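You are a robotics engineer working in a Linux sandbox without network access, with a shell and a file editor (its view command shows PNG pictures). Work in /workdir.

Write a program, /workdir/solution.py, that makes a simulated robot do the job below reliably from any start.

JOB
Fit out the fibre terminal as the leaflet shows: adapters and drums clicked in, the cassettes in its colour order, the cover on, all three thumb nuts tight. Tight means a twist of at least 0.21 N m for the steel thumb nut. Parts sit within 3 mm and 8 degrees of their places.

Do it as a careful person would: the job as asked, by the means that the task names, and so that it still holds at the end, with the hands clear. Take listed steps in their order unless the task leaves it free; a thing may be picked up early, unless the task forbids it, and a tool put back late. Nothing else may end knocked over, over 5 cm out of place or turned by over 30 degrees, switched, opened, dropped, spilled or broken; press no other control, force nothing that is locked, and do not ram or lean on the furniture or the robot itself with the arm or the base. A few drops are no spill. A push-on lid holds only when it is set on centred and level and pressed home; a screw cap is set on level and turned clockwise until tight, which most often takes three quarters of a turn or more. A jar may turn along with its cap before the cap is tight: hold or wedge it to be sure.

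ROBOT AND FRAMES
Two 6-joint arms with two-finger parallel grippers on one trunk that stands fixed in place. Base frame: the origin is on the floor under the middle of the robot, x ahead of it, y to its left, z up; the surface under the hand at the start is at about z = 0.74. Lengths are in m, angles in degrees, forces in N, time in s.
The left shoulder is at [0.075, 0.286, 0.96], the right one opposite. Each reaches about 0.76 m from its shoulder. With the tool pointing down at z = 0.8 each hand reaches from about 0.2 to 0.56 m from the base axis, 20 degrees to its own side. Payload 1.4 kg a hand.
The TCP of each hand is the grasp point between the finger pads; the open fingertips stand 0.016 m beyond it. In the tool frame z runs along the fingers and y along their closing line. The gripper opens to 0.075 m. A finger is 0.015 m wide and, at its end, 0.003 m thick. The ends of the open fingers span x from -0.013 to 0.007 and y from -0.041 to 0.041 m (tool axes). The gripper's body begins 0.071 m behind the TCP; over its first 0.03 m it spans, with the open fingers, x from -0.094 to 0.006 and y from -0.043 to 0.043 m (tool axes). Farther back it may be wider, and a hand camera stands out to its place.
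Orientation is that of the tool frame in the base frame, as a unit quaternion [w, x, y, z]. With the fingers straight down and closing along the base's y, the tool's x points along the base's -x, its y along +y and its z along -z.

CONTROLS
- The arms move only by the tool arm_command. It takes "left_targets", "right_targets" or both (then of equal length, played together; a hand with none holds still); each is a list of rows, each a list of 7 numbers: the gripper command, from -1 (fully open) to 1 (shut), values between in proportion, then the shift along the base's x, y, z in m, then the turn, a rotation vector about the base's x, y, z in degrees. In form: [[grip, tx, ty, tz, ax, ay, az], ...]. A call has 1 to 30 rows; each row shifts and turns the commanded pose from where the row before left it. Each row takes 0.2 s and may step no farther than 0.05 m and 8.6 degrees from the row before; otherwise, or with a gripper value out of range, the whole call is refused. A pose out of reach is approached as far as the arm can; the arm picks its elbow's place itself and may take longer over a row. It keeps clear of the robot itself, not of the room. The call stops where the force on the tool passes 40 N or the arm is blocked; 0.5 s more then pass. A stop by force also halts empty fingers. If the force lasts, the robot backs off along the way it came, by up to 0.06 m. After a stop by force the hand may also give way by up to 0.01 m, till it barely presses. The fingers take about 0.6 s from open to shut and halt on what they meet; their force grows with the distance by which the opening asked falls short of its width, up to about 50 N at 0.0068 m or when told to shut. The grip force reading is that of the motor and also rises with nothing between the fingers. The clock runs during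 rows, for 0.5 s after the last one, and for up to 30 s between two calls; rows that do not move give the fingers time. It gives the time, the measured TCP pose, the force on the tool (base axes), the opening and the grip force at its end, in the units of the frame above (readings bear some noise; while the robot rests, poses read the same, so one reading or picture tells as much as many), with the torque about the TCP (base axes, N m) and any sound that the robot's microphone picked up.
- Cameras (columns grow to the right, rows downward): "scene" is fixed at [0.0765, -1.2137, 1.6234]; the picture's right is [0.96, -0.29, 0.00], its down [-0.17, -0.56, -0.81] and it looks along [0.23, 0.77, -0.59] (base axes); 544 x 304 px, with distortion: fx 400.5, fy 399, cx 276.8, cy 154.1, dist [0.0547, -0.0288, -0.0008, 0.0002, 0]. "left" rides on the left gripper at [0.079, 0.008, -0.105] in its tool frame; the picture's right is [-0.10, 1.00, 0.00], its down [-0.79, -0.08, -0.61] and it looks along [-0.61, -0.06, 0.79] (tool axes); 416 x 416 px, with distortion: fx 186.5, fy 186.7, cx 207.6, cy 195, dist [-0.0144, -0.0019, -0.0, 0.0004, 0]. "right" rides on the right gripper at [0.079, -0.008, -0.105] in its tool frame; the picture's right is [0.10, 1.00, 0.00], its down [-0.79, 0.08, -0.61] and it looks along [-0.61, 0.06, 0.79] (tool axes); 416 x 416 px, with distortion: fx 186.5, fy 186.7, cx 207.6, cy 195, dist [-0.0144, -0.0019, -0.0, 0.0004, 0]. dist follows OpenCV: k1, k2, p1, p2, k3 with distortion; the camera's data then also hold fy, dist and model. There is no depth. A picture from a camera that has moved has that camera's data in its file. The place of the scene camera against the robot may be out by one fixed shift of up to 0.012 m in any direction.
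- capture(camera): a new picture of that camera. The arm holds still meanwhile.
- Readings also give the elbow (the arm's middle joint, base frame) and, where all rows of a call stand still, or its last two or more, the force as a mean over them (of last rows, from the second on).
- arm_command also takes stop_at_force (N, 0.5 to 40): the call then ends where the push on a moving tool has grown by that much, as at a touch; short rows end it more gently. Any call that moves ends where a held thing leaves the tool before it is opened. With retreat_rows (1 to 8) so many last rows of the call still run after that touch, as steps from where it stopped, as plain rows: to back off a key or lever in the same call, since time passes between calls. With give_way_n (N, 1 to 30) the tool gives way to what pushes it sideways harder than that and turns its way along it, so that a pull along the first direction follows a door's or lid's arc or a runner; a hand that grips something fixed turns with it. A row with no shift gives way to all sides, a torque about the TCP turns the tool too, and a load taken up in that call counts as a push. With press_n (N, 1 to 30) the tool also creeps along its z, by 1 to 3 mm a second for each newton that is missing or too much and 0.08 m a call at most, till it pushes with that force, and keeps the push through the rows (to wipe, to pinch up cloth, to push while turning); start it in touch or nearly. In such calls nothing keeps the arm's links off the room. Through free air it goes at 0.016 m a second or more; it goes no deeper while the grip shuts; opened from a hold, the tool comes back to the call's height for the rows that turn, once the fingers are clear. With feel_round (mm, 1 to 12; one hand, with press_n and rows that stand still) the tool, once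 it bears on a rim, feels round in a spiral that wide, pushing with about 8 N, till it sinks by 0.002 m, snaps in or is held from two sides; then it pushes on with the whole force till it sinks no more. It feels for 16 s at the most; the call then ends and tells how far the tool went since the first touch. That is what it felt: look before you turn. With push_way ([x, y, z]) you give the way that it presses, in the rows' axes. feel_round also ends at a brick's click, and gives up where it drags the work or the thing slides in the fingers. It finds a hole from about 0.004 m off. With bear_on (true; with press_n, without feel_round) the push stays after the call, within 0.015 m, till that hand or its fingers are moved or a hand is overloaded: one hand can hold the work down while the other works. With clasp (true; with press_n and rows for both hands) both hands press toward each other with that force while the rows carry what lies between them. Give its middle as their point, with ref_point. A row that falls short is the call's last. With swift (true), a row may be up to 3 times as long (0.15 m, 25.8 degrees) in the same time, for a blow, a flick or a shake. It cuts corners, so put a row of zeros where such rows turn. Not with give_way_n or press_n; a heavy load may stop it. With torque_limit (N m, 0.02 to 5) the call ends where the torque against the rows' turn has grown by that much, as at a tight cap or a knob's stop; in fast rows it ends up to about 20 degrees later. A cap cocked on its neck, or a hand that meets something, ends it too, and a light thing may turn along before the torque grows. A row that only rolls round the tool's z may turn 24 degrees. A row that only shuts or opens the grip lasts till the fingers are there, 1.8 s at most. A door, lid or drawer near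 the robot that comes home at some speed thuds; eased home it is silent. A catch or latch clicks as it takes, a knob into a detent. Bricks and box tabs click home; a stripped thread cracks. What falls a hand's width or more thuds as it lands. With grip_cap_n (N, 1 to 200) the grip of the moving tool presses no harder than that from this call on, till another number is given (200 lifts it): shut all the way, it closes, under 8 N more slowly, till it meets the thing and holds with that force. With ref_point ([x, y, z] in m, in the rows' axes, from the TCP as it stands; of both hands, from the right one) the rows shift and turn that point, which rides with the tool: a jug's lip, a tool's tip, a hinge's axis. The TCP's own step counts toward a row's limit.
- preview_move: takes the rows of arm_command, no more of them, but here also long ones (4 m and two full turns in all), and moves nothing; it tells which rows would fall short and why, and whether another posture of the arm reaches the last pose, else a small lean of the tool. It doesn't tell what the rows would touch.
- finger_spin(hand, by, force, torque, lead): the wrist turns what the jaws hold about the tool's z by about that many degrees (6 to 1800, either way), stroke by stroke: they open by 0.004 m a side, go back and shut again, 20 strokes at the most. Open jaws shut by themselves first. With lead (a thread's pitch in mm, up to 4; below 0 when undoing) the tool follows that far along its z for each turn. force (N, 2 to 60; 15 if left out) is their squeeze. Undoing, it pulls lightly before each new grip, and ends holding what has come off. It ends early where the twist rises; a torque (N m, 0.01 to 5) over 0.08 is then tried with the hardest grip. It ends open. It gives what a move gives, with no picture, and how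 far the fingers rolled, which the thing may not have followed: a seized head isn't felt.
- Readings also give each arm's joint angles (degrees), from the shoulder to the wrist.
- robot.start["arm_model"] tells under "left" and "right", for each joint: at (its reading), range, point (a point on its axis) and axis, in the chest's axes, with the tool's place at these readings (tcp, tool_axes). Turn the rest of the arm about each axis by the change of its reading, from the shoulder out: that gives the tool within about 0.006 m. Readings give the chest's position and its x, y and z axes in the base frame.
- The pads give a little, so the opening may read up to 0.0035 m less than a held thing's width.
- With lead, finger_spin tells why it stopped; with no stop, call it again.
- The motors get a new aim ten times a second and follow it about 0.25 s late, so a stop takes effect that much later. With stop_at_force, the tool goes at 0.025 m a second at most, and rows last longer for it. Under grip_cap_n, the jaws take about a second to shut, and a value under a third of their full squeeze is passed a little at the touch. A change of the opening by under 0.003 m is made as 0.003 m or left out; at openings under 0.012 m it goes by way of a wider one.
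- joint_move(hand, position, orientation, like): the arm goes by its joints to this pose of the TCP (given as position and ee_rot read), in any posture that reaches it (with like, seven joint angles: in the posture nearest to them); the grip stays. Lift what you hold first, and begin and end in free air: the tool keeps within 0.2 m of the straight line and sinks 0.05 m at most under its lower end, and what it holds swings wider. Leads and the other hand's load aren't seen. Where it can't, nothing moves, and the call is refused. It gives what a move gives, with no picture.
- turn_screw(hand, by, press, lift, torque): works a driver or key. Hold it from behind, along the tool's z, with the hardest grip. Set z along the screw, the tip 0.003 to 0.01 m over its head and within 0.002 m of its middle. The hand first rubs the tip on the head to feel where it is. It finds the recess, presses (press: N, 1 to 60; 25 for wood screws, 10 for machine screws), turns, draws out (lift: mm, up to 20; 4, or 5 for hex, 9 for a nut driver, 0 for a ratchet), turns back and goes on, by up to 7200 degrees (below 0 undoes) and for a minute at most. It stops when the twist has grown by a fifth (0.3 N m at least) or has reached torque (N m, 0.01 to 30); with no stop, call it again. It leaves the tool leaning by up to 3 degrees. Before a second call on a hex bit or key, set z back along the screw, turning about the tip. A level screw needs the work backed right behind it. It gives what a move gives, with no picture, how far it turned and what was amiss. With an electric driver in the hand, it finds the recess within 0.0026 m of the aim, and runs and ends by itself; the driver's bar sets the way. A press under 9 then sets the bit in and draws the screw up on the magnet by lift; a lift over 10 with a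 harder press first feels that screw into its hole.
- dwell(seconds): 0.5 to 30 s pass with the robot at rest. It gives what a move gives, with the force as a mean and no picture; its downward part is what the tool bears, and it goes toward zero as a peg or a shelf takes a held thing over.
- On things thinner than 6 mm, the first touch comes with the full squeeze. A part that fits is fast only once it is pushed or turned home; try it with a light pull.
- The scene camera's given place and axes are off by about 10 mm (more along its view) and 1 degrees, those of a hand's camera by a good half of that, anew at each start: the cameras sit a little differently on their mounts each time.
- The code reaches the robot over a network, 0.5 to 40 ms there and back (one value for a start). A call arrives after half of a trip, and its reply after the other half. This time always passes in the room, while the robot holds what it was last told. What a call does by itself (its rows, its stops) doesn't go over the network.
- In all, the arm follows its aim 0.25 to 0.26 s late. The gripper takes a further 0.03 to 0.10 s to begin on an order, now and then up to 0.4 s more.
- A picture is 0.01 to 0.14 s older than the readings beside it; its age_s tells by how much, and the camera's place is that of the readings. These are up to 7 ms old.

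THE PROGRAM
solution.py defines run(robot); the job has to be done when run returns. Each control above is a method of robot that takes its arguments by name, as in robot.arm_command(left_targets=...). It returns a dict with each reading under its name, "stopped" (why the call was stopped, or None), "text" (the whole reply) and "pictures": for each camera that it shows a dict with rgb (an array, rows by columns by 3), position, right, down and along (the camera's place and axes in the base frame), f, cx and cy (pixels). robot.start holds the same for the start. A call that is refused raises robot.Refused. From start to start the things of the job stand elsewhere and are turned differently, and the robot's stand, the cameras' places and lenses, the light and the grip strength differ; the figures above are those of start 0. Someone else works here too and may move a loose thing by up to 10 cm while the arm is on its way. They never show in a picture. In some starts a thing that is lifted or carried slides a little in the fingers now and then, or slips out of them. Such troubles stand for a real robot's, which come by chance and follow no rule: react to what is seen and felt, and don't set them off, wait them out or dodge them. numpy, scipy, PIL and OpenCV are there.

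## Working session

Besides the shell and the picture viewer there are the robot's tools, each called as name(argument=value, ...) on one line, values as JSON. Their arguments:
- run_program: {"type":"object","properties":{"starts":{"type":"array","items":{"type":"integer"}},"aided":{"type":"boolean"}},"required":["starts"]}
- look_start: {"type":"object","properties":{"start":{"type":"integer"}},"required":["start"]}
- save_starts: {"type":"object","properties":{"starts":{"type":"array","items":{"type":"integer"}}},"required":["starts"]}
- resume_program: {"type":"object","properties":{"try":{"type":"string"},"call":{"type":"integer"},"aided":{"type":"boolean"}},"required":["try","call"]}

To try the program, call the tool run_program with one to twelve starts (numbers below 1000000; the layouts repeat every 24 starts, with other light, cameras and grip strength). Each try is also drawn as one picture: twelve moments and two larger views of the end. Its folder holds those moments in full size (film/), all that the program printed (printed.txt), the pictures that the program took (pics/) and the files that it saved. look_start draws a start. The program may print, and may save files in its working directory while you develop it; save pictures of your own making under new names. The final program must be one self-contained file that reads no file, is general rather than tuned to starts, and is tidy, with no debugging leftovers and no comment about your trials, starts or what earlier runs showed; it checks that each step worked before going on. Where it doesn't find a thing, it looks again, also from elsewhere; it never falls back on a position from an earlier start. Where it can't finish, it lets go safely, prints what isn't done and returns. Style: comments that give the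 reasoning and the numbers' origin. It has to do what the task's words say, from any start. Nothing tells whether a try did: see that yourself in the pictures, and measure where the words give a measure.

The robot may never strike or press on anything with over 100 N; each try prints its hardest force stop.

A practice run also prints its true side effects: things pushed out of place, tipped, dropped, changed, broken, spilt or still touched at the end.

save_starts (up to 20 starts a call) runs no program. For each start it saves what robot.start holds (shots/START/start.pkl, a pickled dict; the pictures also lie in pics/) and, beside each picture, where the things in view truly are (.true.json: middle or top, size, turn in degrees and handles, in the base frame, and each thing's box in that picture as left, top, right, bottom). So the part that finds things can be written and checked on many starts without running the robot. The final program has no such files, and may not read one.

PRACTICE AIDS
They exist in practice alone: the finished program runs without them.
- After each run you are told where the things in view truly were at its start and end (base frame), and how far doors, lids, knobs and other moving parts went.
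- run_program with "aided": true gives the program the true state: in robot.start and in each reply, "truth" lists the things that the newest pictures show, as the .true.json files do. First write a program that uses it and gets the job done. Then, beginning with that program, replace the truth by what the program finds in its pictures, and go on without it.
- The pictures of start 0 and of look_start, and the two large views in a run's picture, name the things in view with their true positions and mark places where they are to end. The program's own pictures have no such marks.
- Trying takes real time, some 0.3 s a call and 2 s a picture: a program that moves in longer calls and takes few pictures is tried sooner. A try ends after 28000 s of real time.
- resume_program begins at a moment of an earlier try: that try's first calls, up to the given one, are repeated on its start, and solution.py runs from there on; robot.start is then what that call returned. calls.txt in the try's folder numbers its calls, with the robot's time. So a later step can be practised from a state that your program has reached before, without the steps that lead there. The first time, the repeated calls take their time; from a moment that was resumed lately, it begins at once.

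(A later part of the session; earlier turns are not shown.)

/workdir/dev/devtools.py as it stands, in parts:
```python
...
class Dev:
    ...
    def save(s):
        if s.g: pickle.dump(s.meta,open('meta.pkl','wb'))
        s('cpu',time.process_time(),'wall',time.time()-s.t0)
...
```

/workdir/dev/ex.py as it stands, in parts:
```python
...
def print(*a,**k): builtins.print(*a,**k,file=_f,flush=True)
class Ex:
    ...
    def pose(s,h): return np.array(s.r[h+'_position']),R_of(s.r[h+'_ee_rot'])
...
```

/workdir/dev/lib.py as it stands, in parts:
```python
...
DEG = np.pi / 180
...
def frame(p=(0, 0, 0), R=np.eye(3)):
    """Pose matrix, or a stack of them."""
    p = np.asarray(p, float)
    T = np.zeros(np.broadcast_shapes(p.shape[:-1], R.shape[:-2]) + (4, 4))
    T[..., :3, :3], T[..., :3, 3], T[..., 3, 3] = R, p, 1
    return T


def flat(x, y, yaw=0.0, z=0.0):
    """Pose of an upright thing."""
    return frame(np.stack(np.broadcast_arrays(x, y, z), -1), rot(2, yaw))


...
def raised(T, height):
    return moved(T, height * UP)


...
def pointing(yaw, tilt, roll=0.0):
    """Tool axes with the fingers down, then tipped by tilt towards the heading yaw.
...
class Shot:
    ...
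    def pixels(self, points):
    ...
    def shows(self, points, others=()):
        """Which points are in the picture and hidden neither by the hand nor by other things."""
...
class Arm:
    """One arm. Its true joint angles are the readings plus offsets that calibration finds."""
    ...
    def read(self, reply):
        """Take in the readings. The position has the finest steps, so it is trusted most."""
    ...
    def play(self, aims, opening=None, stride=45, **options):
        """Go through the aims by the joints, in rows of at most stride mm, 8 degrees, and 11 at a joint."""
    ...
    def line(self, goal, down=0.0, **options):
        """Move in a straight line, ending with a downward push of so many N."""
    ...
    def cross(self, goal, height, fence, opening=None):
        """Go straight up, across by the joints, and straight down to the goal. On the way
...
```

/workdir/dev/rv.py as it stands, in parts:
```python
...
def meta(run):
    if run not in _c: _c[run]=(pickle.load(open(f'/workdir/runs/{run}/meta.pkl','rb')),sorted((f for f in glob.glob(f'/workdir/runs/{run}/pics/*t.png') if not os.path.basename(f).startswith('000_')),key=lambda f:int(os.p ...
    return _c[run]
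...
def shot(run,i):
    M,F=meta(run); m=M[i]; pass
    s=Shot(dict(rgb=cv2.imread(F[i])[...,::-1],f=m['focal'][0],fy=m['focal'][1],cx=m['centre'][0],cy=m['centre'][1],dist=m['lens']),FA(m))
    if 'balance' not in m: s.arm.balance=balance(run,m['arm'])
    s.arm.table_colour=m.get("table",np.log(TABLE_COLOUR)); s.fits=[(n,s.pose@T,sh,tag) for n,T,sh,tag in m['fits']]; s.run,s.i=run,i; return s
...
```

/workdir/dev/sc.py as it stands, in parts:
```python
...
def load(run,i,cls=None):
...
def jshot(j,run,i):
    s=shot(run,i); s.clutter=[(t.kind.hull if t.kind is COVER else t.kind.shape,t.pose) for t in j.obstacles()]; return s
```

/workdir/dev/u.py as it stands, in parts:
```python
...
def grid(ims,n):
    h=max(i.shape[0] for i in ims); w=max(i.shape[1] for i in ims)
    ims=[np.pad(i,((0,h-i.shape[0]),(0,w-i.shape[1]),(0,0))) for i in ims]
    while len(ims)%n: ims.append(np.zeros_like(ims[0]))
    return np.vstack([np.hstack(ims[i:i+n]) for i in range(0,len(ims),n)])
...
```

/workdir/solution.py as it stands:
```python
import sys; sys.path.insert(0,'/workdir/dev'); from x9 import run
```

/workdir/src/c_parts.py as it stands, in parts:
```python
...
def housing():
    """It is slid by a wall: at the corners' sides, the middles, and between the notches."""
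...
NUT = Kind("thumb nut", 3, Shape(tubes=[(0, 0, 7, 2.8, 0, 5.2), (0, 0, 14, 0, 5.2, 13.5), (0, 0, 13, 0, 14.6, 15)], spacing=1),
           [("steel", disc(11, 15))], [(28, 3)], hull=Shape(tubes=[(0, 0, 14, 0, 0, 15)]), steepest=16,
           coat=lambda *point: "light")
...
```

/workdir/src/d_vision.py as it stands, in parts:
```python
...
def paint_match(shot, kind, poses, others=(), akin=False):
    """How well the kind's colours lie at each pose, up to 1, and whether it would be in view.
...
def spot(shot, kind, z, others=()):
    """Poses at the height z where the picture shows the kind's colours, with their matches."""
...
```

```bash
cd /workdir/dev; export OMP_NUM_THREADS=1; cat sc.py; python - <<'E'
from sc import *
np.set_printoptions(precision=2,suppress=True)
j=load('026_start342',291,Job)
print(DEV.xyw(j.housing.pose), j.housing.pose[2,3], j.arms[0].offsets/DEG)
s=j.steps[-1]
print([(x.name,x.pose[:3,3]) for x in s], [(h.tilt,h.tip,h.width) for h in NUT.holds])
E
sed -n 1,265p ../src/c_parts.py | sed -n 1,120p
```

```text
"job with the scene that was logged with a picture"
from rv import *; import mock,io
KK={**KINDS,'leaflet':LEAFLET,'trunk':TRUNK}
def load(run,i,cls=None):
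    M=meta(run)[0]; sc=M[i]['scene']; j=(cls or mock.Mock)(mock.Rb); j.acts=[]; j.worst=(0,'',0); j.housing.pose=sc['H']; j.table=sc['table']
    j.fixtures=[Thing(KK[n],T) for n,T in sc['fixtures']]
    j.strip=next((t for t in j.fixtures if t.kind is STRIP),None); j.leaflet=next((t for t in j.fixtures if t.kind is LEAFLET),None); seats={s.name:s for s in sum(j.steps,[])}
    for n,T,seat,held in sc['things']:
        t=Thing(KK[n],T); t.held=held; j.things.append(t)
        if seat: j.assign(seats[seat],t); seats[seat].fast=True
    for a in j.arms:
        m=next((m for m in M[i::-1] if m['arm']==a.name),None); a.offsets=m['offsets']; a.lean=np.zeros(3); a.bracket=m['mount']; a.balance=m.get('balance',np.ones(3)); a.table_colour=m['table']; a.q=m['q']
    return j
def jshot(j,run,i):
    s=shot(run,i); s.clutter=[(t.kind.hull if t.kind is COVER else t.kind.shape,t.pose) for t in j.obstacles()]; return s
[523 -28 -94   0   0] -0.0768427276058527 [-3.08  0.2  -0.79 -5.13  0.38 -0.91]
[('left cover nut', array([-113. ,    0. ,   66.4])), ('right cover nut', array([113. ,   0. ,  66.4]))] [(-8, 3, 28), (0, 3, 28), (8, 3, 28), (16, 3, 28), (22, 3, 28), (28, 3, 28), (35, 3, 28), (42, 3, 28), (49, 3, 28)]


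# All sizes below were measured in close pictures of the hand cameras. A part's
# origin is the middle of its underside, with x along its longer side.

SLOTS = [(-75.8, 6.7)] + [(-44.3 + 37.9 * i, 13.2) for i in range(4)]  # middle, half width
RAIL_Y, STACK, CRADLE, MIDDLE_ROW, POST_X, NOTCHES = -55, (-55, 47), (62, 47), -8, 113, (-70, 0, 70)
HALF_X, HALF_Y, WALL, RIM, FLOOR = 130, 105, 3.4, 32.8, 3.1
LID = 33.6  # the cover's top, over its own rim
THREAD = 6.6  # turns of a nut on its stud, with a pitch of 1 mm
HANDLE = (-34.5, 34.5, -6.7, 6.7, LID, 57.3)
FINGERTIPS = np.array([[-6.5, 0, 16], [6.5, 0, 16]])  # the ends of a finger's edge, in tool axes


def housing_solids():
    """Boxes and tubes of the housing without its floor; -y is the notched front."""
    inner_x, inner_y = HALF_X - WALL, HALF_Y - WALL
    boxes = mirrored((inner_x, HALF_X, -HALF_Y, HALF_Y, FLOOR, RIM), y=False)
    boxes += [(-inner_x, inner_x, inner_y, HALF_Y, FLOOR, RIM), (-inner_x, inner_x, -HALF_Y, -inner_y, FLOOR, 11)]
    ends = [-inner_x] + [x + side for x in NOTCHES for side in (-11, 11)] + [inner_x]
    boxes += [(a, b, -HALF_Y, -inner_y, 11, RIM) for a, b in zip(ends[::2], ends[1::2])]
    rail = [(-94, 94, -8, 8, FLOOR, 17)]
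    ends = [-94] + [x + side * half for x, half in SLOTS for side in (-1, 1)] + [94]
    for a, b in zip(ends[::2], ends[1::2]):
        rail += mirrored((a, b, 1.7, 8, 17, 24), x=False)
    cradle = [(-36, 36, -20, 20, FLOOR, 9)] + mirrored((40.4, 44.8, -16, 16, FLOOR, 15.5), y=False)
    cradle += mirrored((30, 40, 25.3, 30, FLOOR, 15.7))
    tubes = [(*STACK, 2.7, 0, FLOOR, 46.6), (0, MIDDLE_ROW, 14.6, 11.6, FLOOR, 9)]
    for side in (-1, 1):
        tubes += [(STACK[0] + side * 38, STACK[1], 2.7, 0, FLOOR, 42.8), (side * 62, MIDDLE_ROW, 4.8, 0, FLOOR, 18.5),
                  (side * POST_X, 0, 8, 0, FLOOR, 63), (side * POST_X, 0, 2.7, 0, 63, 74)]
    return boxes + shifted(rail, 0, RAIL_Y) + shifted(cradle, *CRADLE), tubes


def adapter_shape(half, caps):
    boxes = [(-half, half, -13.7, 13.7, 0, 9)] + mirrored((half, half + 4.7, -1.5, 1.5, 0, 9), y=False)
    for x in caps:
        boxes += mirrored((x - 4.4, x + 4.4, 13.7, 18.9, 1, 8), x=False)
    return Shape(boxes, lines=[((-half, y, 9), (half, y, 9)) for y in (-4.25, 4.25)], spacing=1)


def cassette_shape():
    boxes = [(-50, 50, -28, 28, 0, 4)] + mirrored((-50, 50, 25.1, 28, 4, 9), x=False)
    boxes += mirrored((47.1, 50, -25.1, 25.1, 4, 9), y=False)
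    return Shape(boxes, [(0, 0, 9.2, 3.7, 4, 8.5)] + [(x, 0, 12.5, 11.1, 4, 7.5) for x in (-29, 29)])


def grommet_shape():
    return Shape([(-10.6, 10.6, -2.1, 2.1, 3, 22)] + mirrored((-14.2, 14.2, 2.1, 7.5, 0, 22), x=False), spacing=1)


def cover_lines():
    """The cover is clear, so its edges are drawn as lines that nothing of it hides."""
    label = np.array(rectangle(30, 8, LID + 0.3))
    return np.array([*rectangle(HALF_X - 0.8, HALF_Y - 0.8, LID), *label + [0, 87.4, 0], *label - [0, 87.4, 0]])


def housing_shape():
    boxes, tubes = housing_solids()
    return Shape([(-HALF_X, HALF_X, -HALF_Y, HALF_Y, 0, FLOOR), *boxes], tubes, spacing=2.5)


def patch(xs, ys, z):
    return np.transpose(mesh(xs, ys, [z]))


def disc(radius, z):
    return np.vstack([[0, 0, 0], circle(8) * radius / 2, circle(8) * radius]) + z * UP


# Degrees about the jaws' closing line. At 52 the camera would be as low as the fingertips.
TILTS = (-8, 0, 8, 16, 22, 28, 35, 42, 49)


class Hold:
    """A way to hold a part: across width, with the fingers ending tip above its underside.

    It has one tool pose (in the part's axes) for each heading that the part's symmetry
    makes alike. A rough hold is off the middle, or steep, and only serves to fetch the part.
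    """

    def __init__(self, width, tip, tilt, headings, at=(0, 0), turn=0, rough=False):
        self.width, self.tip, self.tilt, self.turn = width, tip, tilt, turn
        self.rough = rough or tilt > 35
        R = pointing(0, tilt * DEG)
        # The middle of the pads' ends comes over the place, their lowest corner to tip.
        position = -R @ [0, 0, 11]
        position[2] = tip - (FINGERTIPS @ R.T)[:, 2].min()
        self.headings = np.multiply(headings, DEG)
        self.pose = flat(*at, turn * DEG) @ frame(position, R)
        self.poses = flat(0, 0, self.headings) @ self.pose
        self.slack = 5  # by which the shut jaws may miss the width
        self.release = self  # the hold as which the part is put down again


class Kind:
    """A sort of thing. Its marks are points of known colour, the most telling first. Each of
    its grasps is (width, tip, place, turn), the first being the one by which it is fitted.
    Shut fingertips press it home at its button, and draw it along by one of its handles.
    The more the hand is tilted, the flatter the camera's view; tight fits bear less of that.
    Its coat gives the colour at any point of its surface, if that is not all of the first mark's."""

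    def __init__(self, name, count, shape, marks=(), grasps=(), hull=None, button=None, handles=None,
                 steepest=35, coat=None):
        self.name, self.count, self.shape, self.marks, self.steepest = name, count, shape, marks, steepest
        self.coat = coat or (lambda *point: marks[0][0] if marks else "light")
        self.round = not len(shape.boxes)
        self.height, self.radius = shape.high[2], shape.radius
        self.button = np.array(button or (0, 0, self.height))
        self.handles = np.array(handles or [self.button])
        self.hull = hull or (shape if self.round else Shape([np.c_[shape.low, shape.high]], spacing=20))
        self.corners = np.array(list(itertools.product(*np.c_[shape.low, shape.high])))
        self.half = shape.high[:2]
        sides = [np.linspace(a, b, int(np.linalg.norm(np.subtract(b, a)) / 12) + 2) for a, b in rectangle(*self.half, 0)]
        self.outline = circle(12) * self.radius if self.round else np.vstack(sides)
        headings = range(0, 360, 15 if self.round else 180)
        self.holds = [Hold(width, tip, tilt, headings, *place, rough=i > 0)
                      for i, (width, tip, *place) in enumerate(grasps) for tilt in TILTS]
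        if self.round:  # it shoots out of fingers that end short of its middle, as steep ones easily do
            self.holds[-2:] = [Hold(hold.width, min(hold.tip, 6), hold.tilt, headings, (4, 0)) for hold in self.holds[-2:]]
```

```bash
cd /workdir/dev; sed -n 121,265p ../src/c_parts.py; cat > x10.py <<'E'
from lib import *; import lib,builtins
def run(robot):
    np.set_printoptions(precision=1,suppress=True,linewidth=200)
    f=open('log.txt','w'); P=lambda *a: builtins.print(*a,file=f,flush=True)
    R,arm=Arm(robot,'right'),Arm(robot,'left')
    arm.offsets=np.array([-3.08,.2,-.79,-5.13,.38,-.91])*DEG
    park=lambda a: a.cross(frame([270,420*a.side,230],pointing(25*DEG*a.side,0)),112,np.inf)
    park(R)
    H=flat(523,-28+0,-94*DEG); seat=flat(-113,0,0,66.4); hold=NUT.holds[3]
    for up in (0,):
      for lb in (22,25,28,31):
        lib.LEAST_BEND=lb*DEG
        T=lambda h,z: raised(H@seat@flat(0,0,h*DEG)@hold.pose,2+z+up)
        def rep(tag): P(lb,tag,(arm.aim/DEG)[1:4],((arm.q-arm.aim)/DEG)[1:4],(arm.tool-arm.goal)[:3,3])
        try:
            arm.cross(T(-7.5,45),112,np.inf,40); rep('start')
            arm.cross(T(120,40),112,np.inf,40); rep('cross')
            arm.read(robot.dwell(seconds=.5)); rep('dwell')
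            arm.line(T(120,14)); rep('down')
            for i in range(3): arm.play([arm.aim]); rep('zero')
            arm.line(T(120,50))
        except Stopped as e: P('STOP',e)
    builtins.print('ok')
E
echo "import sys; sys.path.insert(0,'/workdir/dev'); from x10 import run" > ../solution.py
```

```text
    def skin(self):
        """Points of the surface, the normals there, and their colours."""
        points, normals = self.shape.surface()
        return points, normals, np.array([self.coat(*point) for point in points])

    def middle(self):
        return (self.skin[0].min(0) + self.skin[0].max(0)) / 2

    def beyond(self, poses, points):
        """How far, in plan view, points lie outside the footprint at each pose."""
        local = abs(apply(inverse(poses), points)[..., :2])
        if self.round:
            return np.linalg.norm(local, axis=-1) - self.radius
        x, y = np.moveaxis(local - self.half, -1, 0)
        return np.hypot(np.maximum(x, 0), np.maximum(y, 0)) + np.minimum(np.maximum(x, y), 0)


def adapter(colour, count, half, caps):
    marks = [(colour, patch(span(half - 2, 2.2), (-11, -8, 8, 11), 9)), ("pale", patch(span(half - 2, 2.2), [0], 9)),
             ("black", patch(caps, (-16.5, 16.5), 8))]
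    return Kind(colour + " adapter", count, adapter_shape(half, caps), marks,
                [(38, 0), (2 * half + 9.4, 0, (0, 0), 90)], steepest=28,
                coat=lambda x, y, z: "black" if abs(y) > 13.7 else "plain" if abs(y) < 4.25 and z > 8 else colour)


def housing():
    """It is slid by a wall: at the corners' sides, the middles, and between the notches."""
    kind = Kind("housing", 1, housing_shape(), hull=Shape(*housing_solids(), spacing=20))
    places = [((x, HALF_Y - WALL / 2), 0) for x in (-100, -35, 35, 100)] + [((HALF_X - WALL / 2, y), 90) for y in (-65, 65)]
    kind.holds = [Hold(WALL, 16, tilt, (0, 180), at, turn + flip)
                  for at, turn in places for flip in (0, 180) for tilt in (0, 16, 28)]
    return kind


HOUSING = housing()
SINGLE, TWIN = adapter("blue", 1, 6.4, [0]), adapter("green", 4, 12.9, [-6.4, 6.4])
SPLITTER = Kind("splitter", 1, Shape([(-40, 40, -25, 25, 0, 12)], lines=rectangle(32, 10.9, 12)),
                [("pale", patch(span(29, 9.7), (-8.5, 8.5), 12)), ("black", patch(span(36, 12), (-21, -16, 16, 21), 12))],
                [(50, 0), (50, 0, (-25, 0))], handles=[(-28, 0, 12), (28, 0, 12)],
                coat=lambda x, y, z: "light" if abs(x) < 32 and abs(y) < 10.9 and z > 11 else "black")
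CASSETTES = [Kind(colour + " cassette", 1, cassette_shape(), [(colour, patch(span(47, 15.7), span(25, 12.5), 7))],
                  [(56, 0), (56, 0, (-35, 0))], button=(20, 18, 4), handles=[(-29, 0, 4), (29, 0, 4)])
             for colour in ("blue", "orange", "green", "brown")]  # from the bottom up, as in the leaflet
NUT = Kind("thumb nut", 3, Shape(tubes=[(0, 0, 7, 2.8, 0, 5.2), (0, 0, 14, 0, 5.2, 13.5), (0, 0, 13, 0, 14.6, 15)], spacing=1),
           [("steel", disc(11, 15))], [(28, 3)], hull=Shape(tubes=[(0, 0, 14, 0, 0, 15)]), steepest=16,
           coat=lambda *point: "light")
CAPSULE = Kind("capsule", 1, Shape(tubes=[(0, 0, 10.55, 0, 1.1, 24.4), (0, 0, 10.85, 0, 24.4, 28.9), (0, 0, 9.45, 0, 29.6, 30)], spacing=1),
               [("orange", disc(8, 30))], [(22, 12)], hull=Shape(tubes=[(0, 0, 11, 0, 0, 30)]),
               coat=lambda x, y, z: "orange" if z > 24.4 else "light")
DRUM = Kind("drum", 2, Shape(tubes=[(0, 0, 14.5, 5, 0, 16), (0, 0, 14.5, 0, 16, 19.9), (0, 0, 16.25, 11.6, 19.9, 22.1)], spacing=1),
            [("yellow", disc(14, 22))], [(32, 12)], steepest=22)
GROMMET = Kind("grommet", 3, grommet_shape(), [("black", np.transpose(mesh(span(12, 6), (-5, 5), (2, 20))))],
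               [(15, 6), (15, 12, (-8, 0)), (29, 12, (0, 0), 90)], steepest=28)
COVER = Kind("cover", 1, Shape([HANDLE], lines=[*cover_lines(), *rectangle(HALF_X, HALF_Y, 0)], spacing=2),
             [("yellow", patch(span(27, 6.75), (83, 92), LID)), ("yellow", patch(span(27, 6.75), (-83, -92), LID)),
              ("pale", patch(span(30, 10), (-3, 3), 57))],
             [(14, LID + 3)], hull=Shape([(-HALF_X, HALF_X, -HALF_Y, HALF_Y, 0, LID), HANDLE], spacing=15),
             handles=[(0, -80, LID), (0, 80, LID), (-90, 0, LID), (90, 0, LID)])
BY_HANDLE = [Hold(14, RIM + LID + 4, tilt, (0, 180)) for tilt in TILTS]  # holds on the closed housing
KINDS = [COVER, SPLITTER, *CASSETTES, TWIN, SINGLE, DRUM, CAPSULE, GROMMET, NUT]

# What stays put: the strip that the adapters lie on, the leaflet on its easel (which leans
# back by 25 degrees from its front, -y), and the beam that carries the arms.
STRIP = Kind("strip", 1, Shape([(-130, 130, -7, 7, 0, 8)], spacing=2), [("black", patch(span(126, 6), (-4, 4), 8))])
EASEL = Shape([(-225, 225, 0.36 * z - 85, 85, z, z + 40) for z in range(0, 320, 40)], spacing=200)
LEAFLET = Kind("leaflet", 1, EASEL, hull=EASEL)
TRUNK = Kind("trunk", 1, Shape([(-135, 135, -380, 380, 0, 165)], spacing=200))


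class Seat:
    """Where a part belongs in the housing. Its underside meets the guides at the height
    entry. It is pressed home with push (N), or, without one, till it clicks."""

    def __init__(self, name, kind, x, y, z, entry, push=None):
        self.name, self.kind, self.pose, self.push = name, kind, frame([x, y, z]), push
        self.depth = entry - z
        self.thing, self.fast = None, False
        self.tries = 0  # to press or screw home what is on it
        self.turns = THREAD  # that a nut may still need


def leaflet_steps():
    """The seats of steps 2 to 10 of the leaflet; within each list the order is free."""
    sides = (("left", -1), ("right", 1))
    return [
        [Seat(f"adapter {i + 1}", TWIN if i else SINGLE, x, RAIL_Y, 17, 24) for i, (x, _) in enumerate(SLOTS)],
        [Seat("splitter", SPLITTER, *CRADLE, 9, 16, 10)],
        *[[Seat(kind.name, kind, *STACK, FLOOR + 9 * i, 46, 6)] for i, kind in enumerate(CASSETTES)],
        [Seat("stack nut", NUT, *STACK, FLOOR + 36, 46.6, 4)],
        [Seat("capsule", CAPSULE, 0, MIDDLE_ROW, FLOOR, 9, 8)]
        + [Seat(f"{name} drum", DRUM, 62 * side, MIDDLE_ROW, FLOOR, 18.5) for name, side in sides],
        [Seat(f"grommet {i + 1}", GROMMET, x, WALL / 2 - HALF_Y, 11, RIM, 12) for i, x in enumerate(NOTCHES)],
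        [Seat("cover", COVER, 0, 0, RIM, 44, 14)],
        [Seat(f"{name} cover nut", NUT, POST_X * side, 0, RIM + LID, 74, 4) for name, side in sides],
    ]


@functools.cache
def assembly(*seats):
    """The housing with the parts of these seats, as one shape."""
    parts = [(HOUSING.shape, np.zeros(3))] + [(seat.kind.shape, seat.pose[:3, 3]) for seat in seats]
    return Shape(np.vstack([shape.boxes + place[:, None] for shape, place in parts]),
                 np.vstack([shape.tubes + (x, y, 0, 0, z, z) for shape, (x, y, z) in parts]),
                 np.vstack([shape.lines + place for shape, place in parts]), spacing=2.5)


# The hand, in tool axes. At these depths z a finger runs from its front face back
# to the given x and is so thick; measured in pictures of one hand by the other.
FINGER_Z = np.array([16, 6, -5, -12, -22, -31, -44, -52])
FINGER_BACK = np.array([-6.5, -16, -27, -35, -47, -62, -96, -96])
FINGER_THICK = np.array([2.8, 4.5, 6.4, 7.6, 11.7, 15.5, 21.5, 24])
FINGER_FRONT = 6.8
BODY = [(-96, 10, -48, 48, -101, -62), (-76, -12, -32, 32, -170, -101)]
# The outline of a finger as its own camera sees it: x, y beyond half the opening, z.
FINGER_OUTLINE = np.array([(-39.9, 1.9, -23), (-22.8, 0.5, -5), (-5.5, 0.3, 16), (6.5, 0.3, 16),
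                           (6.5, 2.8, 16), (7, 7.4, -11.5), (7.1, 11.7, -22), (7, 19.4, -40)])
TIP = frame([0, 0, 16])


def hand_pieces(opening):
    """Corner points of convex pieces that together make up the hand."""
    pieces = [list(itertools.product(*np.reshape(box, (3, 2)))) for box in BODY]
    for side in (-1, 1):
        levels = [[(x, side * (opening / 2 + y), z) for x in (FINGER_FRONT, back) for y in (0, thick)]
                  for z, back, thick in zip(FINGER_Z, FINGER_BACK, FINGER_THICK)]
        levels.append([(x, y, -70) for x, y, _ in levels[-1]])
        pieces += [lower + upper for lower, upper in zip(levels, levels[1:])]
    return np.array(pieces, float)


def hand_points(opening, mount):
    """Points over the hand's surface, closest together near the fingertips."""
    points = []
    for z in (16, 12, 7, 1, -6, -14, -23, -33, -44, -54):
        back, thick = (np.interp(-z, -FINGER_Z, table) for table in (FINGER_BACK, FINGER_THICK))
        for x in np.linspace(back, FINGER_FRONT, int((FINGER_FRONT - back) / (6 - z / 8)) + 2):
            points += [(x, side * (opening / 2 + y), z) for side in (-1, 1) for y in (0, thick)]
    for box in BODY:
        points += itertools.product(np.linspace(*box[:2], 5), np.linspace(*box[2:4], 5), box[5:])
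    # The camera is a 20 mm cube just behind its lens, on a stick from the motor.
    cube = apply(mount, list(itertools.product((-11, 0, 11), (-11, 0, 11), (-22, 0))))
    return np.vstack([points, cube, np.linspace((-12, 0, -120), cube.mean(0), 6)])
```

run_program(starts=[342], aided=true)

```text
start 342: the program ran to its end; ended at 58 s after 33 calls; force stops 0; side effects: none; picture: runs/029_start342/film.png
truly, at the start (base frame, m): terminal housing middle [0.575, 0.019, 0.777], turned -91.0 degrees; splitter cartridge middle [0.489, 0.229, 0.746], turned -82.0 degrees; blue splice cassette middle [0.388, 0.362, 0.744], turned 75.0 degrees; orange splice cassette middle [0.639, 0.221, 0.744], turned -154.0 degrees; green splice cassette middle [0.753, 0.394, 0.744], turned 103.0 degrees; brown splice cassette middle [0.632, 0.358, 0.744], turned 68.0 degrees; desiccant capsule middle [0.448, -0.344, 0.755], turned 82.0 degrees; cable grommet middle [0.357, -0.077, 0.751], turned -102.0 degrees; cable grommet middle [0.411, -0.185, 0.751], turned 25.0 degrees; cable grommet middle [0.355, -0.316, 0.751], turned -94.0 degrees; clear cover middle [0.605, -0.34, 0.768], turned -96.0 degrees; single adapter middle [0.395, 0.133, 0.753], turned -90.0 degrees; twin adapter middle [0.399, 0.263, 0.752], turned -87.0 degrees; twin adapter middle [0.402, 0.192, 0.753], turned -90.0 degrees; twin adapter middle [0.395, 0.092, 0.753], turned -90.0 degrees; twin adapter middle [0.426, -0.034, 0.745], turned -80.0 degrees
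truly, at the end (base frame, m): terminal housing middle [0.575, 0.019, 0.777], turned -91.0 degrees; splitter cartridge middle [0.489, 0.229, 0.746], turned -82.0 degrees; blue splice cassette middle [0.388, 0.362, 0.744], turned 75.0 degrees; orange splice cassette middle [0.639, 0.221, 0.744], turned -154.0 degrees; green splice cassette middle [0.753, 0.394, 0.744], turned 103.0 degrees; brown splice cassette middle [0.632, 0.358, 0.744], turned 68.0 degrees; desiccant capsule middle [0.448, -0.344, 0.755], turned 82.0 degrees; cable grommet middle [0.357, -0.077, 0.751], turned -102.0 degrees; cable grommet middle [0.411, -0.185, 0.751], turned 25.0 degrees; cable grommet middle [0.355, -0.316, 0.751], turned -94.0 degrees; clear cover middle [0.605, -0.34, 0.768], turned -96.0 degrees; single adapter middle [0.395, 0.133, 0.753], turned -90.0 degrees; twin adapter middle [0.399, 0.263, 0.752], turned -87.0 degrees; twin adapter middle [0.402, 0.192, 0.753], turned -90.0 degrees; twin adapter middle [0.395, 0.092, 0.753], turned -90.0 degrees; twin adapter middle [0.426, -0.034, 0.745], turned -80.0 degrees
ok
```

```bash
cat /workdir/runs/029_start342/log.txt
```

```text
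22 start [62.9 32.8 86.5] [-0.2 -0.2  1. ] [-8.9  5.2  0.2]
22 cross [60.1 39.2 76.3] [-0.3  0.7 -0.3] [-0.7  2.2 -1. ]
22 dwell [60.1 39.2 76.3] [-0.3  0.7 -0.3] [-0.7  2.2 -1. ]
22 down [59.7 45.9 70. ] [-1.4  0.5 -0.1] [1.  0.7 9.6]
22 zero [59.7 45.9 70. ] [-1.4  0.5 -0.1] [1.  0.8 9.4]
22 zero [59.7 45.9 70. ] [-1.4  0.5 -0.1] [1.  0.8 9.4]
22 zero [59.7 45.9 70. ] [-1.4  0.5 -0.1] [1.  0.8 9.4]
25 start [61.5 35.8 85. ] [-0.4  0.3 -0.3] [-8.6  2.7 -1.4]
25 cross [60.1 39.2 76.3] [ 0.1 -0.5  0.5] [0.1 1.5 1.1]
25 dwell [60.1 39.2 76.3] [ 0.1 -0.5  0.5] [0.1 1.5 1.1]
25 down [59.7 45.9 70. ] [-0.2 -0.9  0.6] [ 1.7 -0.1  6. ]
25 zero [59.7 45.9 70. ] [-0.3 -0.8  0.6] [ 1.5 -0.3  6.1]
25 zero [59.7 45.9 70. ] [-0.3 -0.8  0.6] [ 1.5 -0.3  6. ]
25 zero [59.7 45.9 70. ] [-0.3 -0.8  0.6] [ 1.5 -0.4  6. ]
28 start [60.  38.8 83.4] [-0.3  0.4 -0.2] [-11.4   4.   -2.8]
28 cross [60.1 39.2 76.3] [-0.6  1.2 -0.4] [-1.7  1.3 -0.4]
28 dwell [60.1 39.2 76.3] [-0.6  1.2 -0.4] [-1.7  1.3 -0.4]
28 down [59.7 45.9 70. ] [-0.5 -0.8  0.4] [ 2.5 -1.1  8.3]
28 zero [59.7 45.9 70. ] [-0.3 -0.9  0.5] [ 2.2 -0.6  6.5]
28 zero [59.7 45.9 70. ] [-0.3 -0.9  0.5] [ 2.2 -0.6  6.4]
28 zero [59.7 45.9 70. ] [-0.3 -0.9  0.5] [ 2.1 -0.7  6.4]
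31 start [58.5 41.8 81.9] [-0.3  0.5 -0.3] [-13.9   5.8  -4.2]
31 cross [58.8 41.8 75. ] [-0.  -0.6  0.6] [-2.4  2.6  1.8]
31 dwell [58.8 41.8 75. ] [-0.  -0.6  0.6] [-2.5  2.6  1.7]
31 down [59.7 45.9 70. ] [-0.6 -0.5  0.3] [ 1.7 -0.4  7.1]
31 zero [59.7 45.9 70. ] [-0.6 -0.5  0.3] [ 1.7 -0.2  7.2]
31 zero [59.7 45.9 70. ] [-0.6 -0.5  0.3] [ 1.7 -0.2  7.1]
31 zero [59.7 45.9 70. ] [-0.6 -0.5  0.3] [ 1.7 -0.3  7.1]
```

```bash
cd /workdir/dev; N=3 ./sq 026_start335; ./lg 026_start335 0 3000 "PLAN|TROUBLE|raked|lie |suspect" | grep -v "PLAN fit" | head -90
```

```text
== 026_start335
[438s c300 p69] TROUBLE the green adapter cannot be taken as planned
[498s c344 p76] TROUBLE the grommet is out of reach
[558s c358 p80] TROUBLE the cover is not where it was
[2106s c1374 p256] TROUBLE the grommet is out of reach
[2148s c1393 p260] TROUBLE the grommet is not where it was
[2164s c1399 p262] TROUBLE the grommet is not where it was
[2190s c1411 p266] TROUBLE the grommet is not where it was
[2408s c1492 p281] TROUBLE the grommet was not gripped properly
[2434s c1512 p284] TROUBLE the grommet was not gripped properly
[2464s c1535 p288] TROUBLE the grommet was not gripped properly
   x7 TROUBLE the grommet is not where it was
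[2738s c1636 p319] cpu 611.77 wall 5237.5
[413s c291 p67] PLAN stage green adapter right 28 [440 111 -91 0 0] -> [418 50 0 0 0] 11.91
[438s c300 p69] TROUBLE the green adapter cannot be taken as planned
[498s c344 p76] PLAN place [583 103 -87 0 0] -> [551 43 -117 0 0] 2857.22 6327
[498s c344 p76] TROUBLE the grommet is out of reach
[526s c355 p79] suspect [520.6 -36.7 16] 0.41
[526s c355 p79] suspect [644.6 -52.7 16] 0.38
[526s c355 p79] suspect [544.6 -36.7 26] 0.38
[526s c355 p79] lie grommet [518 -40 -178 28 146] [0.3, 0.58, -0.35]
[526s c355 p79] PLAN place [583 103 -87 0 0] -> [551 43 -117 0 0] 2857.22 6327
[526s c355 p79] PLAN rake cover right [643 -179 93 0 0] [-14.1 -42.7 0] 170 0.23
[558s c358 p80] TROUBLE the cover is not where it was
[569s c361 p81] PLAN place [583 103 -87 0 0] -> [583 63 -147 0 0] 499.87 6327
[569s c361 p81] PLAN slide right 28 7 7
[596s c380 p84] PLAN stage splitter left 8 [524 316 -73 0 0] -> [418 -25 -68 0 0] 12.15
[687s c443 p96] PLAN place [581 57 -149 0 0] -> [533 17 -159 0 0] 626.86 6294
[687s c443 p96] PLAN slide right 16 5 5
[711s c461 p99] PLAN rake blue cassette left [582 444 -72 0 0] [-96.2 94.7 0] 170 -1.46
[734s c470 p100] raked blue cassette [-96.2 94.7 0] [3.4 1.3 1.6 -0.4 0.9 0]
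[740s c475 p101] PLAN place [533 17 -159 0 0] -> [597 157 171 0 0] 1856.84 6313
[740s c475 p101] PLAN rake green cassette left [631 320 74 0 0] [-106.3 83.2 0] 170 -2.98
[764s c484 p102] raked green cassette [-106.3 83.2 0] [1.5 -2.2 2.7 0.4 -0.1 0]
[772s c488 p103] PLAN rake cover right [653 -237 93 0 0] [-18.3 -41.1 0] 170 -0.18
[793s c496 p104] raked cover [-18.3 -41.1 0] [-5 -2.4 3.3 0.6 -1.5 0.5]
[798s c500 p105] PLAN slide right 28 11 11
[898s c570 p116] PLAN rake orange cassette left [777 305 -71 0 0] [-135 -1 0] 130 -2.07
[918s c577 p117] raked orange cassette [-135 -1 0] [1.9 0.2 1.1 -0.2 -0.2 0]
[927s c583 p118] PLAN stage orange cassette left 49 [666 309 -59 0 0] -> [468 550 0 0 0] 24.49
[1062s c692 p138] PLAN rake brown cassette left [602 613 -61 0 0] [-116.9 -67.5 0] 154 -3.67
[1081s c699 p139] raked brown cassette [-116.9 -67.5 0] [2.3 0 1.1 0.4 -0.1 0.1]
[1162s c757 p148] PLAN place [588 161 170 0 0] -> [588 301 100 0 0] 652.59 6619
[1162s c757 p148] PLAN stage drum left 42 [677 490 0 0 0] -> [468 550 0 0 0] 11.11
[1197s c785 p153] PLAN slide left 16 13 13
[1642s c1030 p192] PLAN stage capsule right 8 [462 -384 0 0 0] -> [393 -100 0 0 0] 3.23
[1720s c1099 p204] PLAN place [585 299 99 0 0] -> [633 319 -141 0 0] 368.71 6451
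[1720s c1099 p204] PLAN slide left 16 11 13
[1750s c1121 p207] PLAN slide left 16 3 3
[1766s c1136 p210] PLAN stage grommet right 8 [482 -245 -62 0 0] -> [393 -50 0 0 0] 1.36
[1890s c1229 p225] PLAN stage grommet right 16 [474 -162 45 0 0] -> [393 -100 112 0 0] 4.06
[2026s c1335 p249] PLAN rake grommet left [771 87 -91 0 0] [-134.8 -7.8 0] 122 0.65
[2060s c1345 p250] raked grommet [-134.8 -7.8 0] [0.2 -21 1.4 4 -0.6 -1.4]
[2080s c1356 p253] PLAN place [627 326 -140 0 0] -> [531 466 -70 0 0] 300.79 all 5266
[2080s c1356 p253] PLAN slide left 16 9 9
[2106s c1374 p256] TROUBLE the grommet is out of reach
[2113s c1377 p257] PLAN rake grommet left [769 88 -95 0 0] [-129.3 38.7 0] 122 0.08
[2134s c1385 p258] raked grommet [-129.3 38.7 0] [-1.6 -20.5 4.5 3.4 -0.5 -1.1]
[2141s c1390 p259] PLAN rake grommet left [748 89 65 0 0] [-129 39.6 0] 122 -1.49
[2148s c1393 p260] TROUBLE the grommet is not where it was
[2158s c1396 p261] PLAN rake grommet left [749 89 76 0 0] [-129.1 39.5 0] 122 -1.4
[2164s c1399 p262] TROUBLE the grommet is not where it was
[2186s c1408 p265] PLAN rake grommet left [750 91 75 0 0] [-129.2 39.2 0] 122 -0.6
[2190s c1411 p266] TROUBLE the grommet is not where it was
[2213s c1421 p269] suspect [750.2 90.7 8] 0.63
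[2213s c1421 p269] suspect [726.2 94.7 16] 0.44
[2213s c1421 p269] suspect [774.2 86.7 8] 0.42
[2213s c1421 p269] lie grommet [761 87 -104 10 91] [0.82, 0.78, 0.69]
[2213s c1421 p269] PLAN rake grommet left [750 89 -104 -3 0] [-73.5 113.2 0] 122 0.27
[2254s c1430 p270] raked grommet [-73.5 113.2 0] [-3.9 -16.8 6.1 1.8 -0.7 -1]
[2274s c1441 p273] suspect [748.3 86.7 8] 0.46
[2274s c1441 p273] suspect [728.3 102.7 16] 0.35
[2274s c1441 p273] suspect [772.3 94.7 8] 0.35
[2274s c1441 p273] lie grommet [762 87 -101 8 90] [0.57, 0.87, 0.85]
[2274s c1441 p273] PLAN rake grommet left [751 89 -101 -7 0] [-129.1 39.4 0] 122 -1.13
[2315s c1448 p274] raked grommet [-129.1 39.4 0] [-3.1 -14.6 3.2 2.2 0 -0.6]
[2337s c1461 p277] suspect [735.6 95.7 8] 0.65
[2337s c1461 p277] suspect [711.6 95.7 16] 0.43
[2337s c1461 p277] suspect [739.6 71.7 8] 0.35
[2337s c1461 p277] lie grommet [734 95 -107 1 4] [0.88, 0.81, 0.75]
[2337s c1461 p277] PLAN rake grommet left [734 95 -107 0 0] [-129.1 39.3 0] 130 -1.91
[2380s c1470 p278] raked grommet [-129.1 39.3 0] [-1.6 -22.1 6.2 3.1 -0.7 -1]
[2386s c1475 p279] PLAN stage grommet left 49 [711 104 74 0 0] -> [493 75 -135 0 0] 13.49
[2408s c1492 p281] TROUBLE the grommet was not gripped properly
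[2412s c1495 p282] PLAN stage grommet left 49 [716 100 74 0 0] -> [543 200 -90 0 0] 15.02
[2434s c1512 p284] TROUBLE the grommet was not gripped properly
[2442s c1518 p286] PLAN stage grommet left 49 [715 99 75 0 0] -> [518 175 -113 0 0] 18.0
[2464s c1535 p288] TROUBLE the grommet was not gripped properly
[2478s c1544 p291] PLAN stage grommet left 0 [454 142 -48 0 0] -> [493 150 90 0 0] 8.83
[2484s c1547 p292] TROUBLE the grommet is not where it was
[2501s c1556 p295] suspect [365.6 125.9 16] 0.35
[2501s c1556 p295] suspect [365.6 153.9 16] 0.3
[2501s c1556 p295] suspect [365.6 189.9 16] 0.27
[2501s c1556 p295] lie grommet [364 118 -86 8 83] [0.67, 0.7, 0.45]
[2501s c1556 p295] PLAN stage grommet right 24 [353 117 -86 -4 0] -> [443 50 158 0 0] 8.7
[2541s c1561 p296] TROUBLE the grommet is not where it was
[2562s c1571 p299] suspect [365 -23.2 8] 0.21
[2562s c1571 p299] suspect [365 4.8 8] 0.18
[2562s c1571 p299] suspect [365 132.8 8] 0.15
[2562s c1571 p299] lie grommet [357 -21 -86 24 174] [0.7, 0.24, 0.31]
[2562s c1571 p299] PLAN stage grommet left 46 [356 -22 -86 2 0] -> [418 -50 -158 0 0] 17.04
[2594s c1574 p300] TROUBLE the grommet is not where it was
[2610s c1583 p303] suspect [363.6 37.9 8] 0.39
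```

```bash
cd /workdir/dev; export OMP_NUM_THREADS=1; grep -E " stock .*grommet| table " ../runs/026_start335/log.txt | cut -c1-140 | head -20; python - <<'E'
from rv import *
M=meta('026_start335')[0]
for i in (30,70,79,80,84,99,120,150,200,249):
    m=M[i]; print(i,[ (T[:2,3].round().tolist()) for n,T,seat,held in m['scene']['things'] if n=='grommet'], [np.round(np.multiply(t['middle'],1e3)).tolist() for t in (m['truth'] or []) if 'grommet' in t['name']] if isinstance(m['truth'],list) else type(m['truth']))
E
```

```text
[120s c87 p27] table [ 363 -503 1003  694] strip [429 247  93   0   0] leaflet [870  13 -88   0   0]
[120s c87 p27] stock grommet 0.95 1.04 [ 482 -245  -62    0    0]
[120s c87 p27] stock grommet 0.92 0.9 [ 474 -162   45    0    0]
[120s c87 p27] stock grommet 0.39 0.43 [ 529 -177   91    0    0]
[518s c352 p78] stock grommet 0.3 0.25 [ 361 -210   75    0    0]
[2026s c1335 p249] stock grommet 0.81 0.79 [771  87 -91   0   0]
[2026s c1335 p249] stock grommet 0.38 0.37 [459 136   8   0   0]
[2080s c1356 p253] stock grommet 0.7 0.75 [773  87 -91   0   0]
[2080s c1356 p253] stock grommet 0.53 0.3 [442 132  61   0   0]
[2113s c1377 p257] stock grommet 0.3 0.82 [769  88 -95   0   0]
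[2141s c1390 p259] stock grommet 0.52 0.66 [748  89  65   0   0]
[2158s c1396 p261] stock grommet 0.29 0.82 [749  89  76   0   0]
[2186s c1408 p265] stock grommet 0.29 0.68 [750  91  75   0   0]
[2386s c1475 p279] stock grommet 0.69 0.55 [711 104  74   0   0]
[2412s c1495 p282] stock grommet 0.41 0.66 [716 100  74   0   0]
[2442s c1518 p286] stock grommet 0.27 0.61 [715  99  75   0   0]
[2478s c1544 p291] stock grommet 0.33 0.47 [454 142 -48   0   0]Traceback (most recent call last):
  File "<stdin>", line 4, in <module>
KeyError: 'middle'
```

```bash
cd /workdir/dev; export OMP_NUM_THREADS=1; python - <<'E'
from rv import *
M=meta('026_start335')[0]
print(M[30]['truth'][:1])
E
python - <<'E'
from rv import *
run='026_start335'; M=meta(run)[0]
ims=[]
for i in range(16,40):
    s=shot(run,i); p=np.array([[722.,120,15]])
    if s.shows(p)[0]:
        u,v=s.pixels(p)[0].astype(int); im=cv2.imread(meta(run)[1][i])[...,::-1]
        im=cv2.copyMakeBorder(im,50,50,50,50,0)[v:v+100,u:u+100]; im=cv2.resize(im,None,fx=3,fy=3,interpolation=cv2.INTER_CUBIC).copy()
        cv2.putText(im,f'{i} {s.pose[:3,3].round()}',(3,14),0,.45,(255,255,0),1); ims.append(im)
save('a',grid(ims[:12],4))
E
```

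```text
[{'name': 'terminal housing', 'centre': [0.593, 0.093, 0.777], 'size': [0.26, 0.21, 0.074], 'yaw': -89.0, 'tilt': 0, 'foot_top_z': [0.74, 0.814]}]
```

View /workdir/v/a.png

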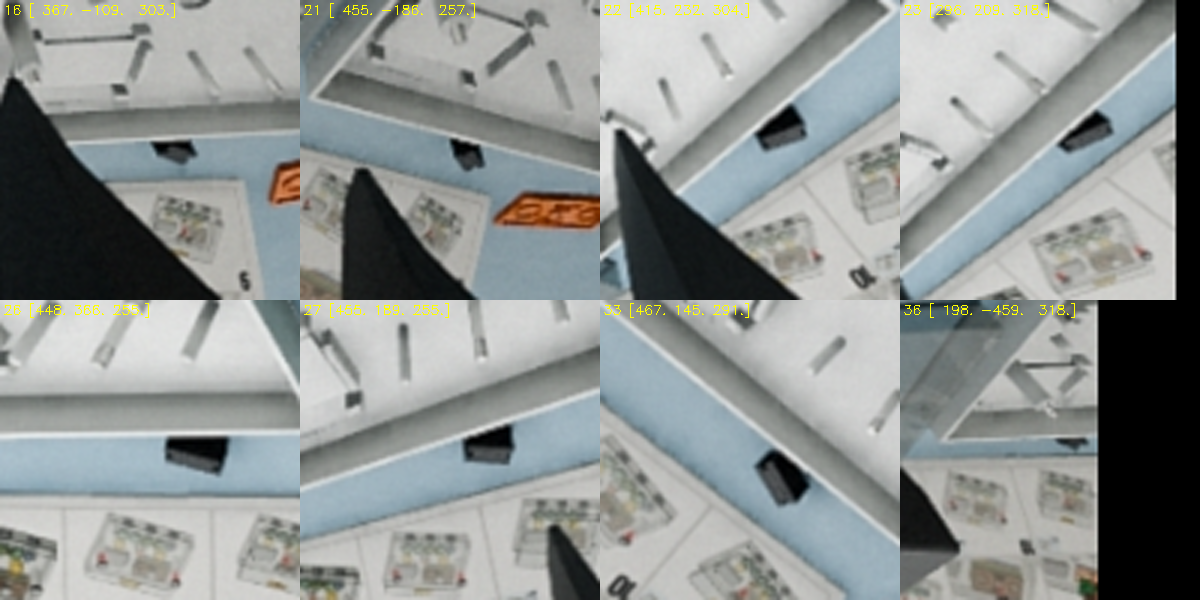

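```bash
cd /workdir/dev; export OMP_NUM_THREADS=1; grep -n "def spot" -B2 -A48 ../src/d_vision.py; grep -n "def paint_match" -A32 ../src/d_vision.py; python - <<'E'
from sc import *
run='026_start335'; j=load(run,30,Job)
j.things=[t for t in j.things if t.kind is not GROMMET]
screens=j.screens()+[(HOUSING.shape,j.housing.pose)]
for i in list(range(16,28))+[33]:
    s=jshot(j,run,i); sp=spot(s,GROMMET,0,screens)
    print(i,[(round(float(m),2),DEV.xyw(p)) for m,p in sp if p[0,3]>650], paint_match(s,GROMMET,flat(722,137,-117*DEG)[None],screens))
E
```

```text
329-
330-
331:def spot(shot, kind, z, others=()):
332-    """Poses at the height z where the picture shows the kind's colours, with their matches."""
333-    colour, points = kind.marks[0]
334-    middle = points.mean(0)
335-    size = np.sqrt(np.prod(np.ptp(points[:, :2], axis=0) + 4))
336-    reach = span(max(1.3 * shot.pose[2, 3], 280), 2)
337-    xs, ys = (shot.pose[i, 3] + reach for i in (0, 1))
338-    grid = np.stack(np.broadcast_arrays(xs[:, None], ys, z + middle[2]), -1)
339-    mask = shot.sample(shot.pixels(grid), shot.colours[colour].astype(np.float32)) * shot.shows(grid)
340-    blobs = cv2.GaussianBlur(mask, (0, 0), size / 7) - 0.8 * cv2.GaussianBlur(mask, (0, 0), size / 3.5)
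341-    peaks = np.argwhere((blobs == cv2.dilate(blobs, np.ones((9, 9)))) & (blobs > 0.2))
342-    found = []
343-    for i, j in sorted(peaks, key=lambda peak: -blobs[tuple(peak)])[:2 * kind.count + 8 + 40 * shot.reddened]:
344-        turns = [0] if kind.round else span(175, 7) if kind is COVER else span(85, 15)
345-        step = max(3, size / 10)
346-        poses = around(flat(xs[i], ys[j], 0, z), span(max(3 * step, 11), step), turns) @ frame(-middle * [1, 1, 0])
347-        pose, match = best_painted(shot, kind, poses)
348-        if match > 0.2:
349-            poses = around(pose, span(step, step / 3), [0] if kind.round else span(12, 3))
350-            pose = best_painted(shot, kind, poses)[0]
351-            match, seen = paint_match(shot, kind, pose[None], others)
352-            found += [(match[0], pose)] if seen[0] and match[0] > 0.35 else []
353-    found.sort(key=lambda spot: -spot[0])
354-    return [spot for i, spot in enumerate(found) if all(apart(spot[1], p) > 1.4 * kind.radius for _, p in found[:i])]
355-
356-
357-# ------------------------------------------------------------ fallen parts
358-
359-class Clues:
360-    """What a picture shows of a part that may lie any way up, once the known things are discounted."""
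361-
362-    def __init__(self, shot, kind, known):
363-        self.shot, self.kind = shot, kind
364-        self.points, self.normals, colours = kind.skin
365-        names, self.coats = np.unique([AKIN.get(colour, colour) for colour in colours], return_inverse=True)
366-        self.paint = np.array([np.where(shot.colours[name], 1.0, -1.0) * ~shot.fingers for name in names])
367-        fresh = (self.paint > 0) & (names != "plain")[:, None, None]
368-        lines, taken = np.zeros((2, *shot.fingers.shape), np.uint8)
369-        for thing in known:
370-            outline = np.zeros_like(taken)
371-            corners = np.clip(shot.pixels(apply(thing.place, thing.kind.corners)), -2000, 2000)
372-            cv2.fillConvexPoly(outline, cv2.convexHull(corners.astype(np.int32)), 1)
373-            if not thing.seat and thing.kind not in (HOUSING, COVER):  # its place is less well known
374-                outline = cv2.dilate(outline, np.ones((9, 9)))
375-            fresh[np.isin(names, [AKIN.get(colour, colour) for colour in set(thing.kind.skin[2])])] &= outline == 0
376-            if thing.kind in (HOUSING, COVER):
377-                u, v = shot.pixels(apply(thing.pose, shot.visible(thing.kind.shape, thing.pose)[0])).round().astype(int).T
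378-                lines[v, u] = 1
379-            else:
295:def paint_match(shot, kind, poses, others=(), akin=False):
296-    """How well the kind's colours lie at each pose, up to 1, and whether it would be in view.
297-
298-    Its marks should show their colours, and a border round the first should not.
299-    """
300-    def hits(colour, points):
301-        points = apply(poses, points)
302-        seen = shot.shows(points, others)
303-        u, v = np.moveaxis(np.rint(shot.pixels(points) * seen[..., None]).astype(int), -1, 0)
304-        return np.array([shot.colours[AKIN.get(colour, colour) if akin else colour][v, u] & seen, seen])
305-
306-    def share(hit, seen):
307-        return hit.sum(1) / np.maximum(seen.sum(1), 1), seen.mean(1)
308-
309-    colour, points = kind.marks[0]
310-    ways = circle(24) if kind.round else circle(24) / abs(circle(24)).max(1, keepdims=True)
311-    border = (points.mean(0) + ways * (np.ptp(points, axis=0) / 2 + 7)) * [1, 1, 0]
312-    top, foot = (hits(colour, border + (LID if kind is COVER else z) * UP) for z in (kind.height, 0))
313-    # On the camera's side the part's flank shows, so there the border lies at its foot.
314-    # From close by it is less clear which side that is, and both heights have to agree.
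315-    middle = apply(poses, [points.mean(0)])
316-    facing = ((apply(poses, border) - middle) * (shot.pose[:3, 3] - middle))[..., :2].sum(-1) > 0
317-    spill, border_seen = share(*(top & foot if akin else np.where(facing, foot, top)))
318-    shares, seen = np.array([share(*hits(colour, points)) for colour, points in kind.marks]).transpose(1, 0, 2)
319-    return (shares[0] + shares.mean(0)) / 2 - 2 * spill, (seen.min(0) > 0.5) & (seen[0] > 0.8) & (border_seen > 0.6)
320-
321-
322-def best_painted(shot, kind, poses, others=(), akin=False):
323-    """The middle one of the poses at which the kind's colours lie best, and its match."""
324-    match = paint_match(shot, kind, poses, others, akin)[0]
325-    best = np.flatnonzero(match > match.max() - 0.03)
326-    corners = apply(poses[best], kind.corners).reshape(len(best), -1)
327-    i = best[np.linalg.norm(corners - corners.mean(0), axis=1).argmin()]
16 [(0.55, array([ 731, -183,    0,    0,    0])), (0.4, array([ 735, -255,   -3,    0,    0]))] (array([0.5]), array([False]))
17 [] (array([0.]), array([False]))
18 [(0.41, array([ 671, -181,   66,    0,    0]))] (array([0.]), array([False]))
19 [(0.7, array([ 663, -183,  -84,    0,    0])), (0.61, array([ 651, -139,   66,    0,    0])), (0.6, array([ 727, -294,    3,    0,    0])), (0.47, array([ 722, -133,   15,    0,    0])), (0.45, array([ 725, -189,    0,    0,    0])), (0.4, array([ 730, -244,    9,    0,    0]))] (array([0.]), array([False]))
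20 [(0.65, array([ 651, -135,   51,    0,    0])), (0.6, array([ 664, -180,   45,    0,    0])), (0.55, array([ 765, -100,   87,    0,    0])), (0.55, array([ 739, -108,   39,    0,    0])), (0.5, array([ 727, -294,   63,    0,    0])), (0.45, array([ 728, -175,  -45,    0,    0]))] (array([0.]), array([False]))
21 [(0.7, array([ 666, -199,   63,    0,    0])), (0.7, array([ 664, -159,   66,    0,    0])), (0.55, array([ 735, -203,  -24,    0,    0])), (0.5, array([ 733, -163,  -81,    0,    0])), (0.42, array([696, -47,  27,   0,   0]))] (array([0.8]), array([False]))
22 [] (array([0.5]), array([False]))
23 [] (array([0.7]), array([False]))
24 [(0.75, array([674, 702,  39,   0,   0]))] (array([0.]), array([False]))
25 [] (array([0.]), array([False]))
26 [] (array([0.2]), array([False]))
27 [(0.45, array([744, -53, -81,   0,   0])), (0.4, array([740, -84, -27,   0,   0]))] (array([0.9]), array([False]))
33 [(0.75, array([824, -27,  75,   0,   0]))] (array([0.9]), array([False]))
```

```bash
cd /workdir/dev; export OMP_NUM_THREADS=1; ./lg 024_start311 0 4000 "grommet|PLAN place" | grep -E "PLAN|TROUBLE|raked|lie |took" | head -40; python rv.py 026_start335 280 281 283 284 287 288 k=3 crop=400 n=3 raw=0
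```

```text
(no output)
```

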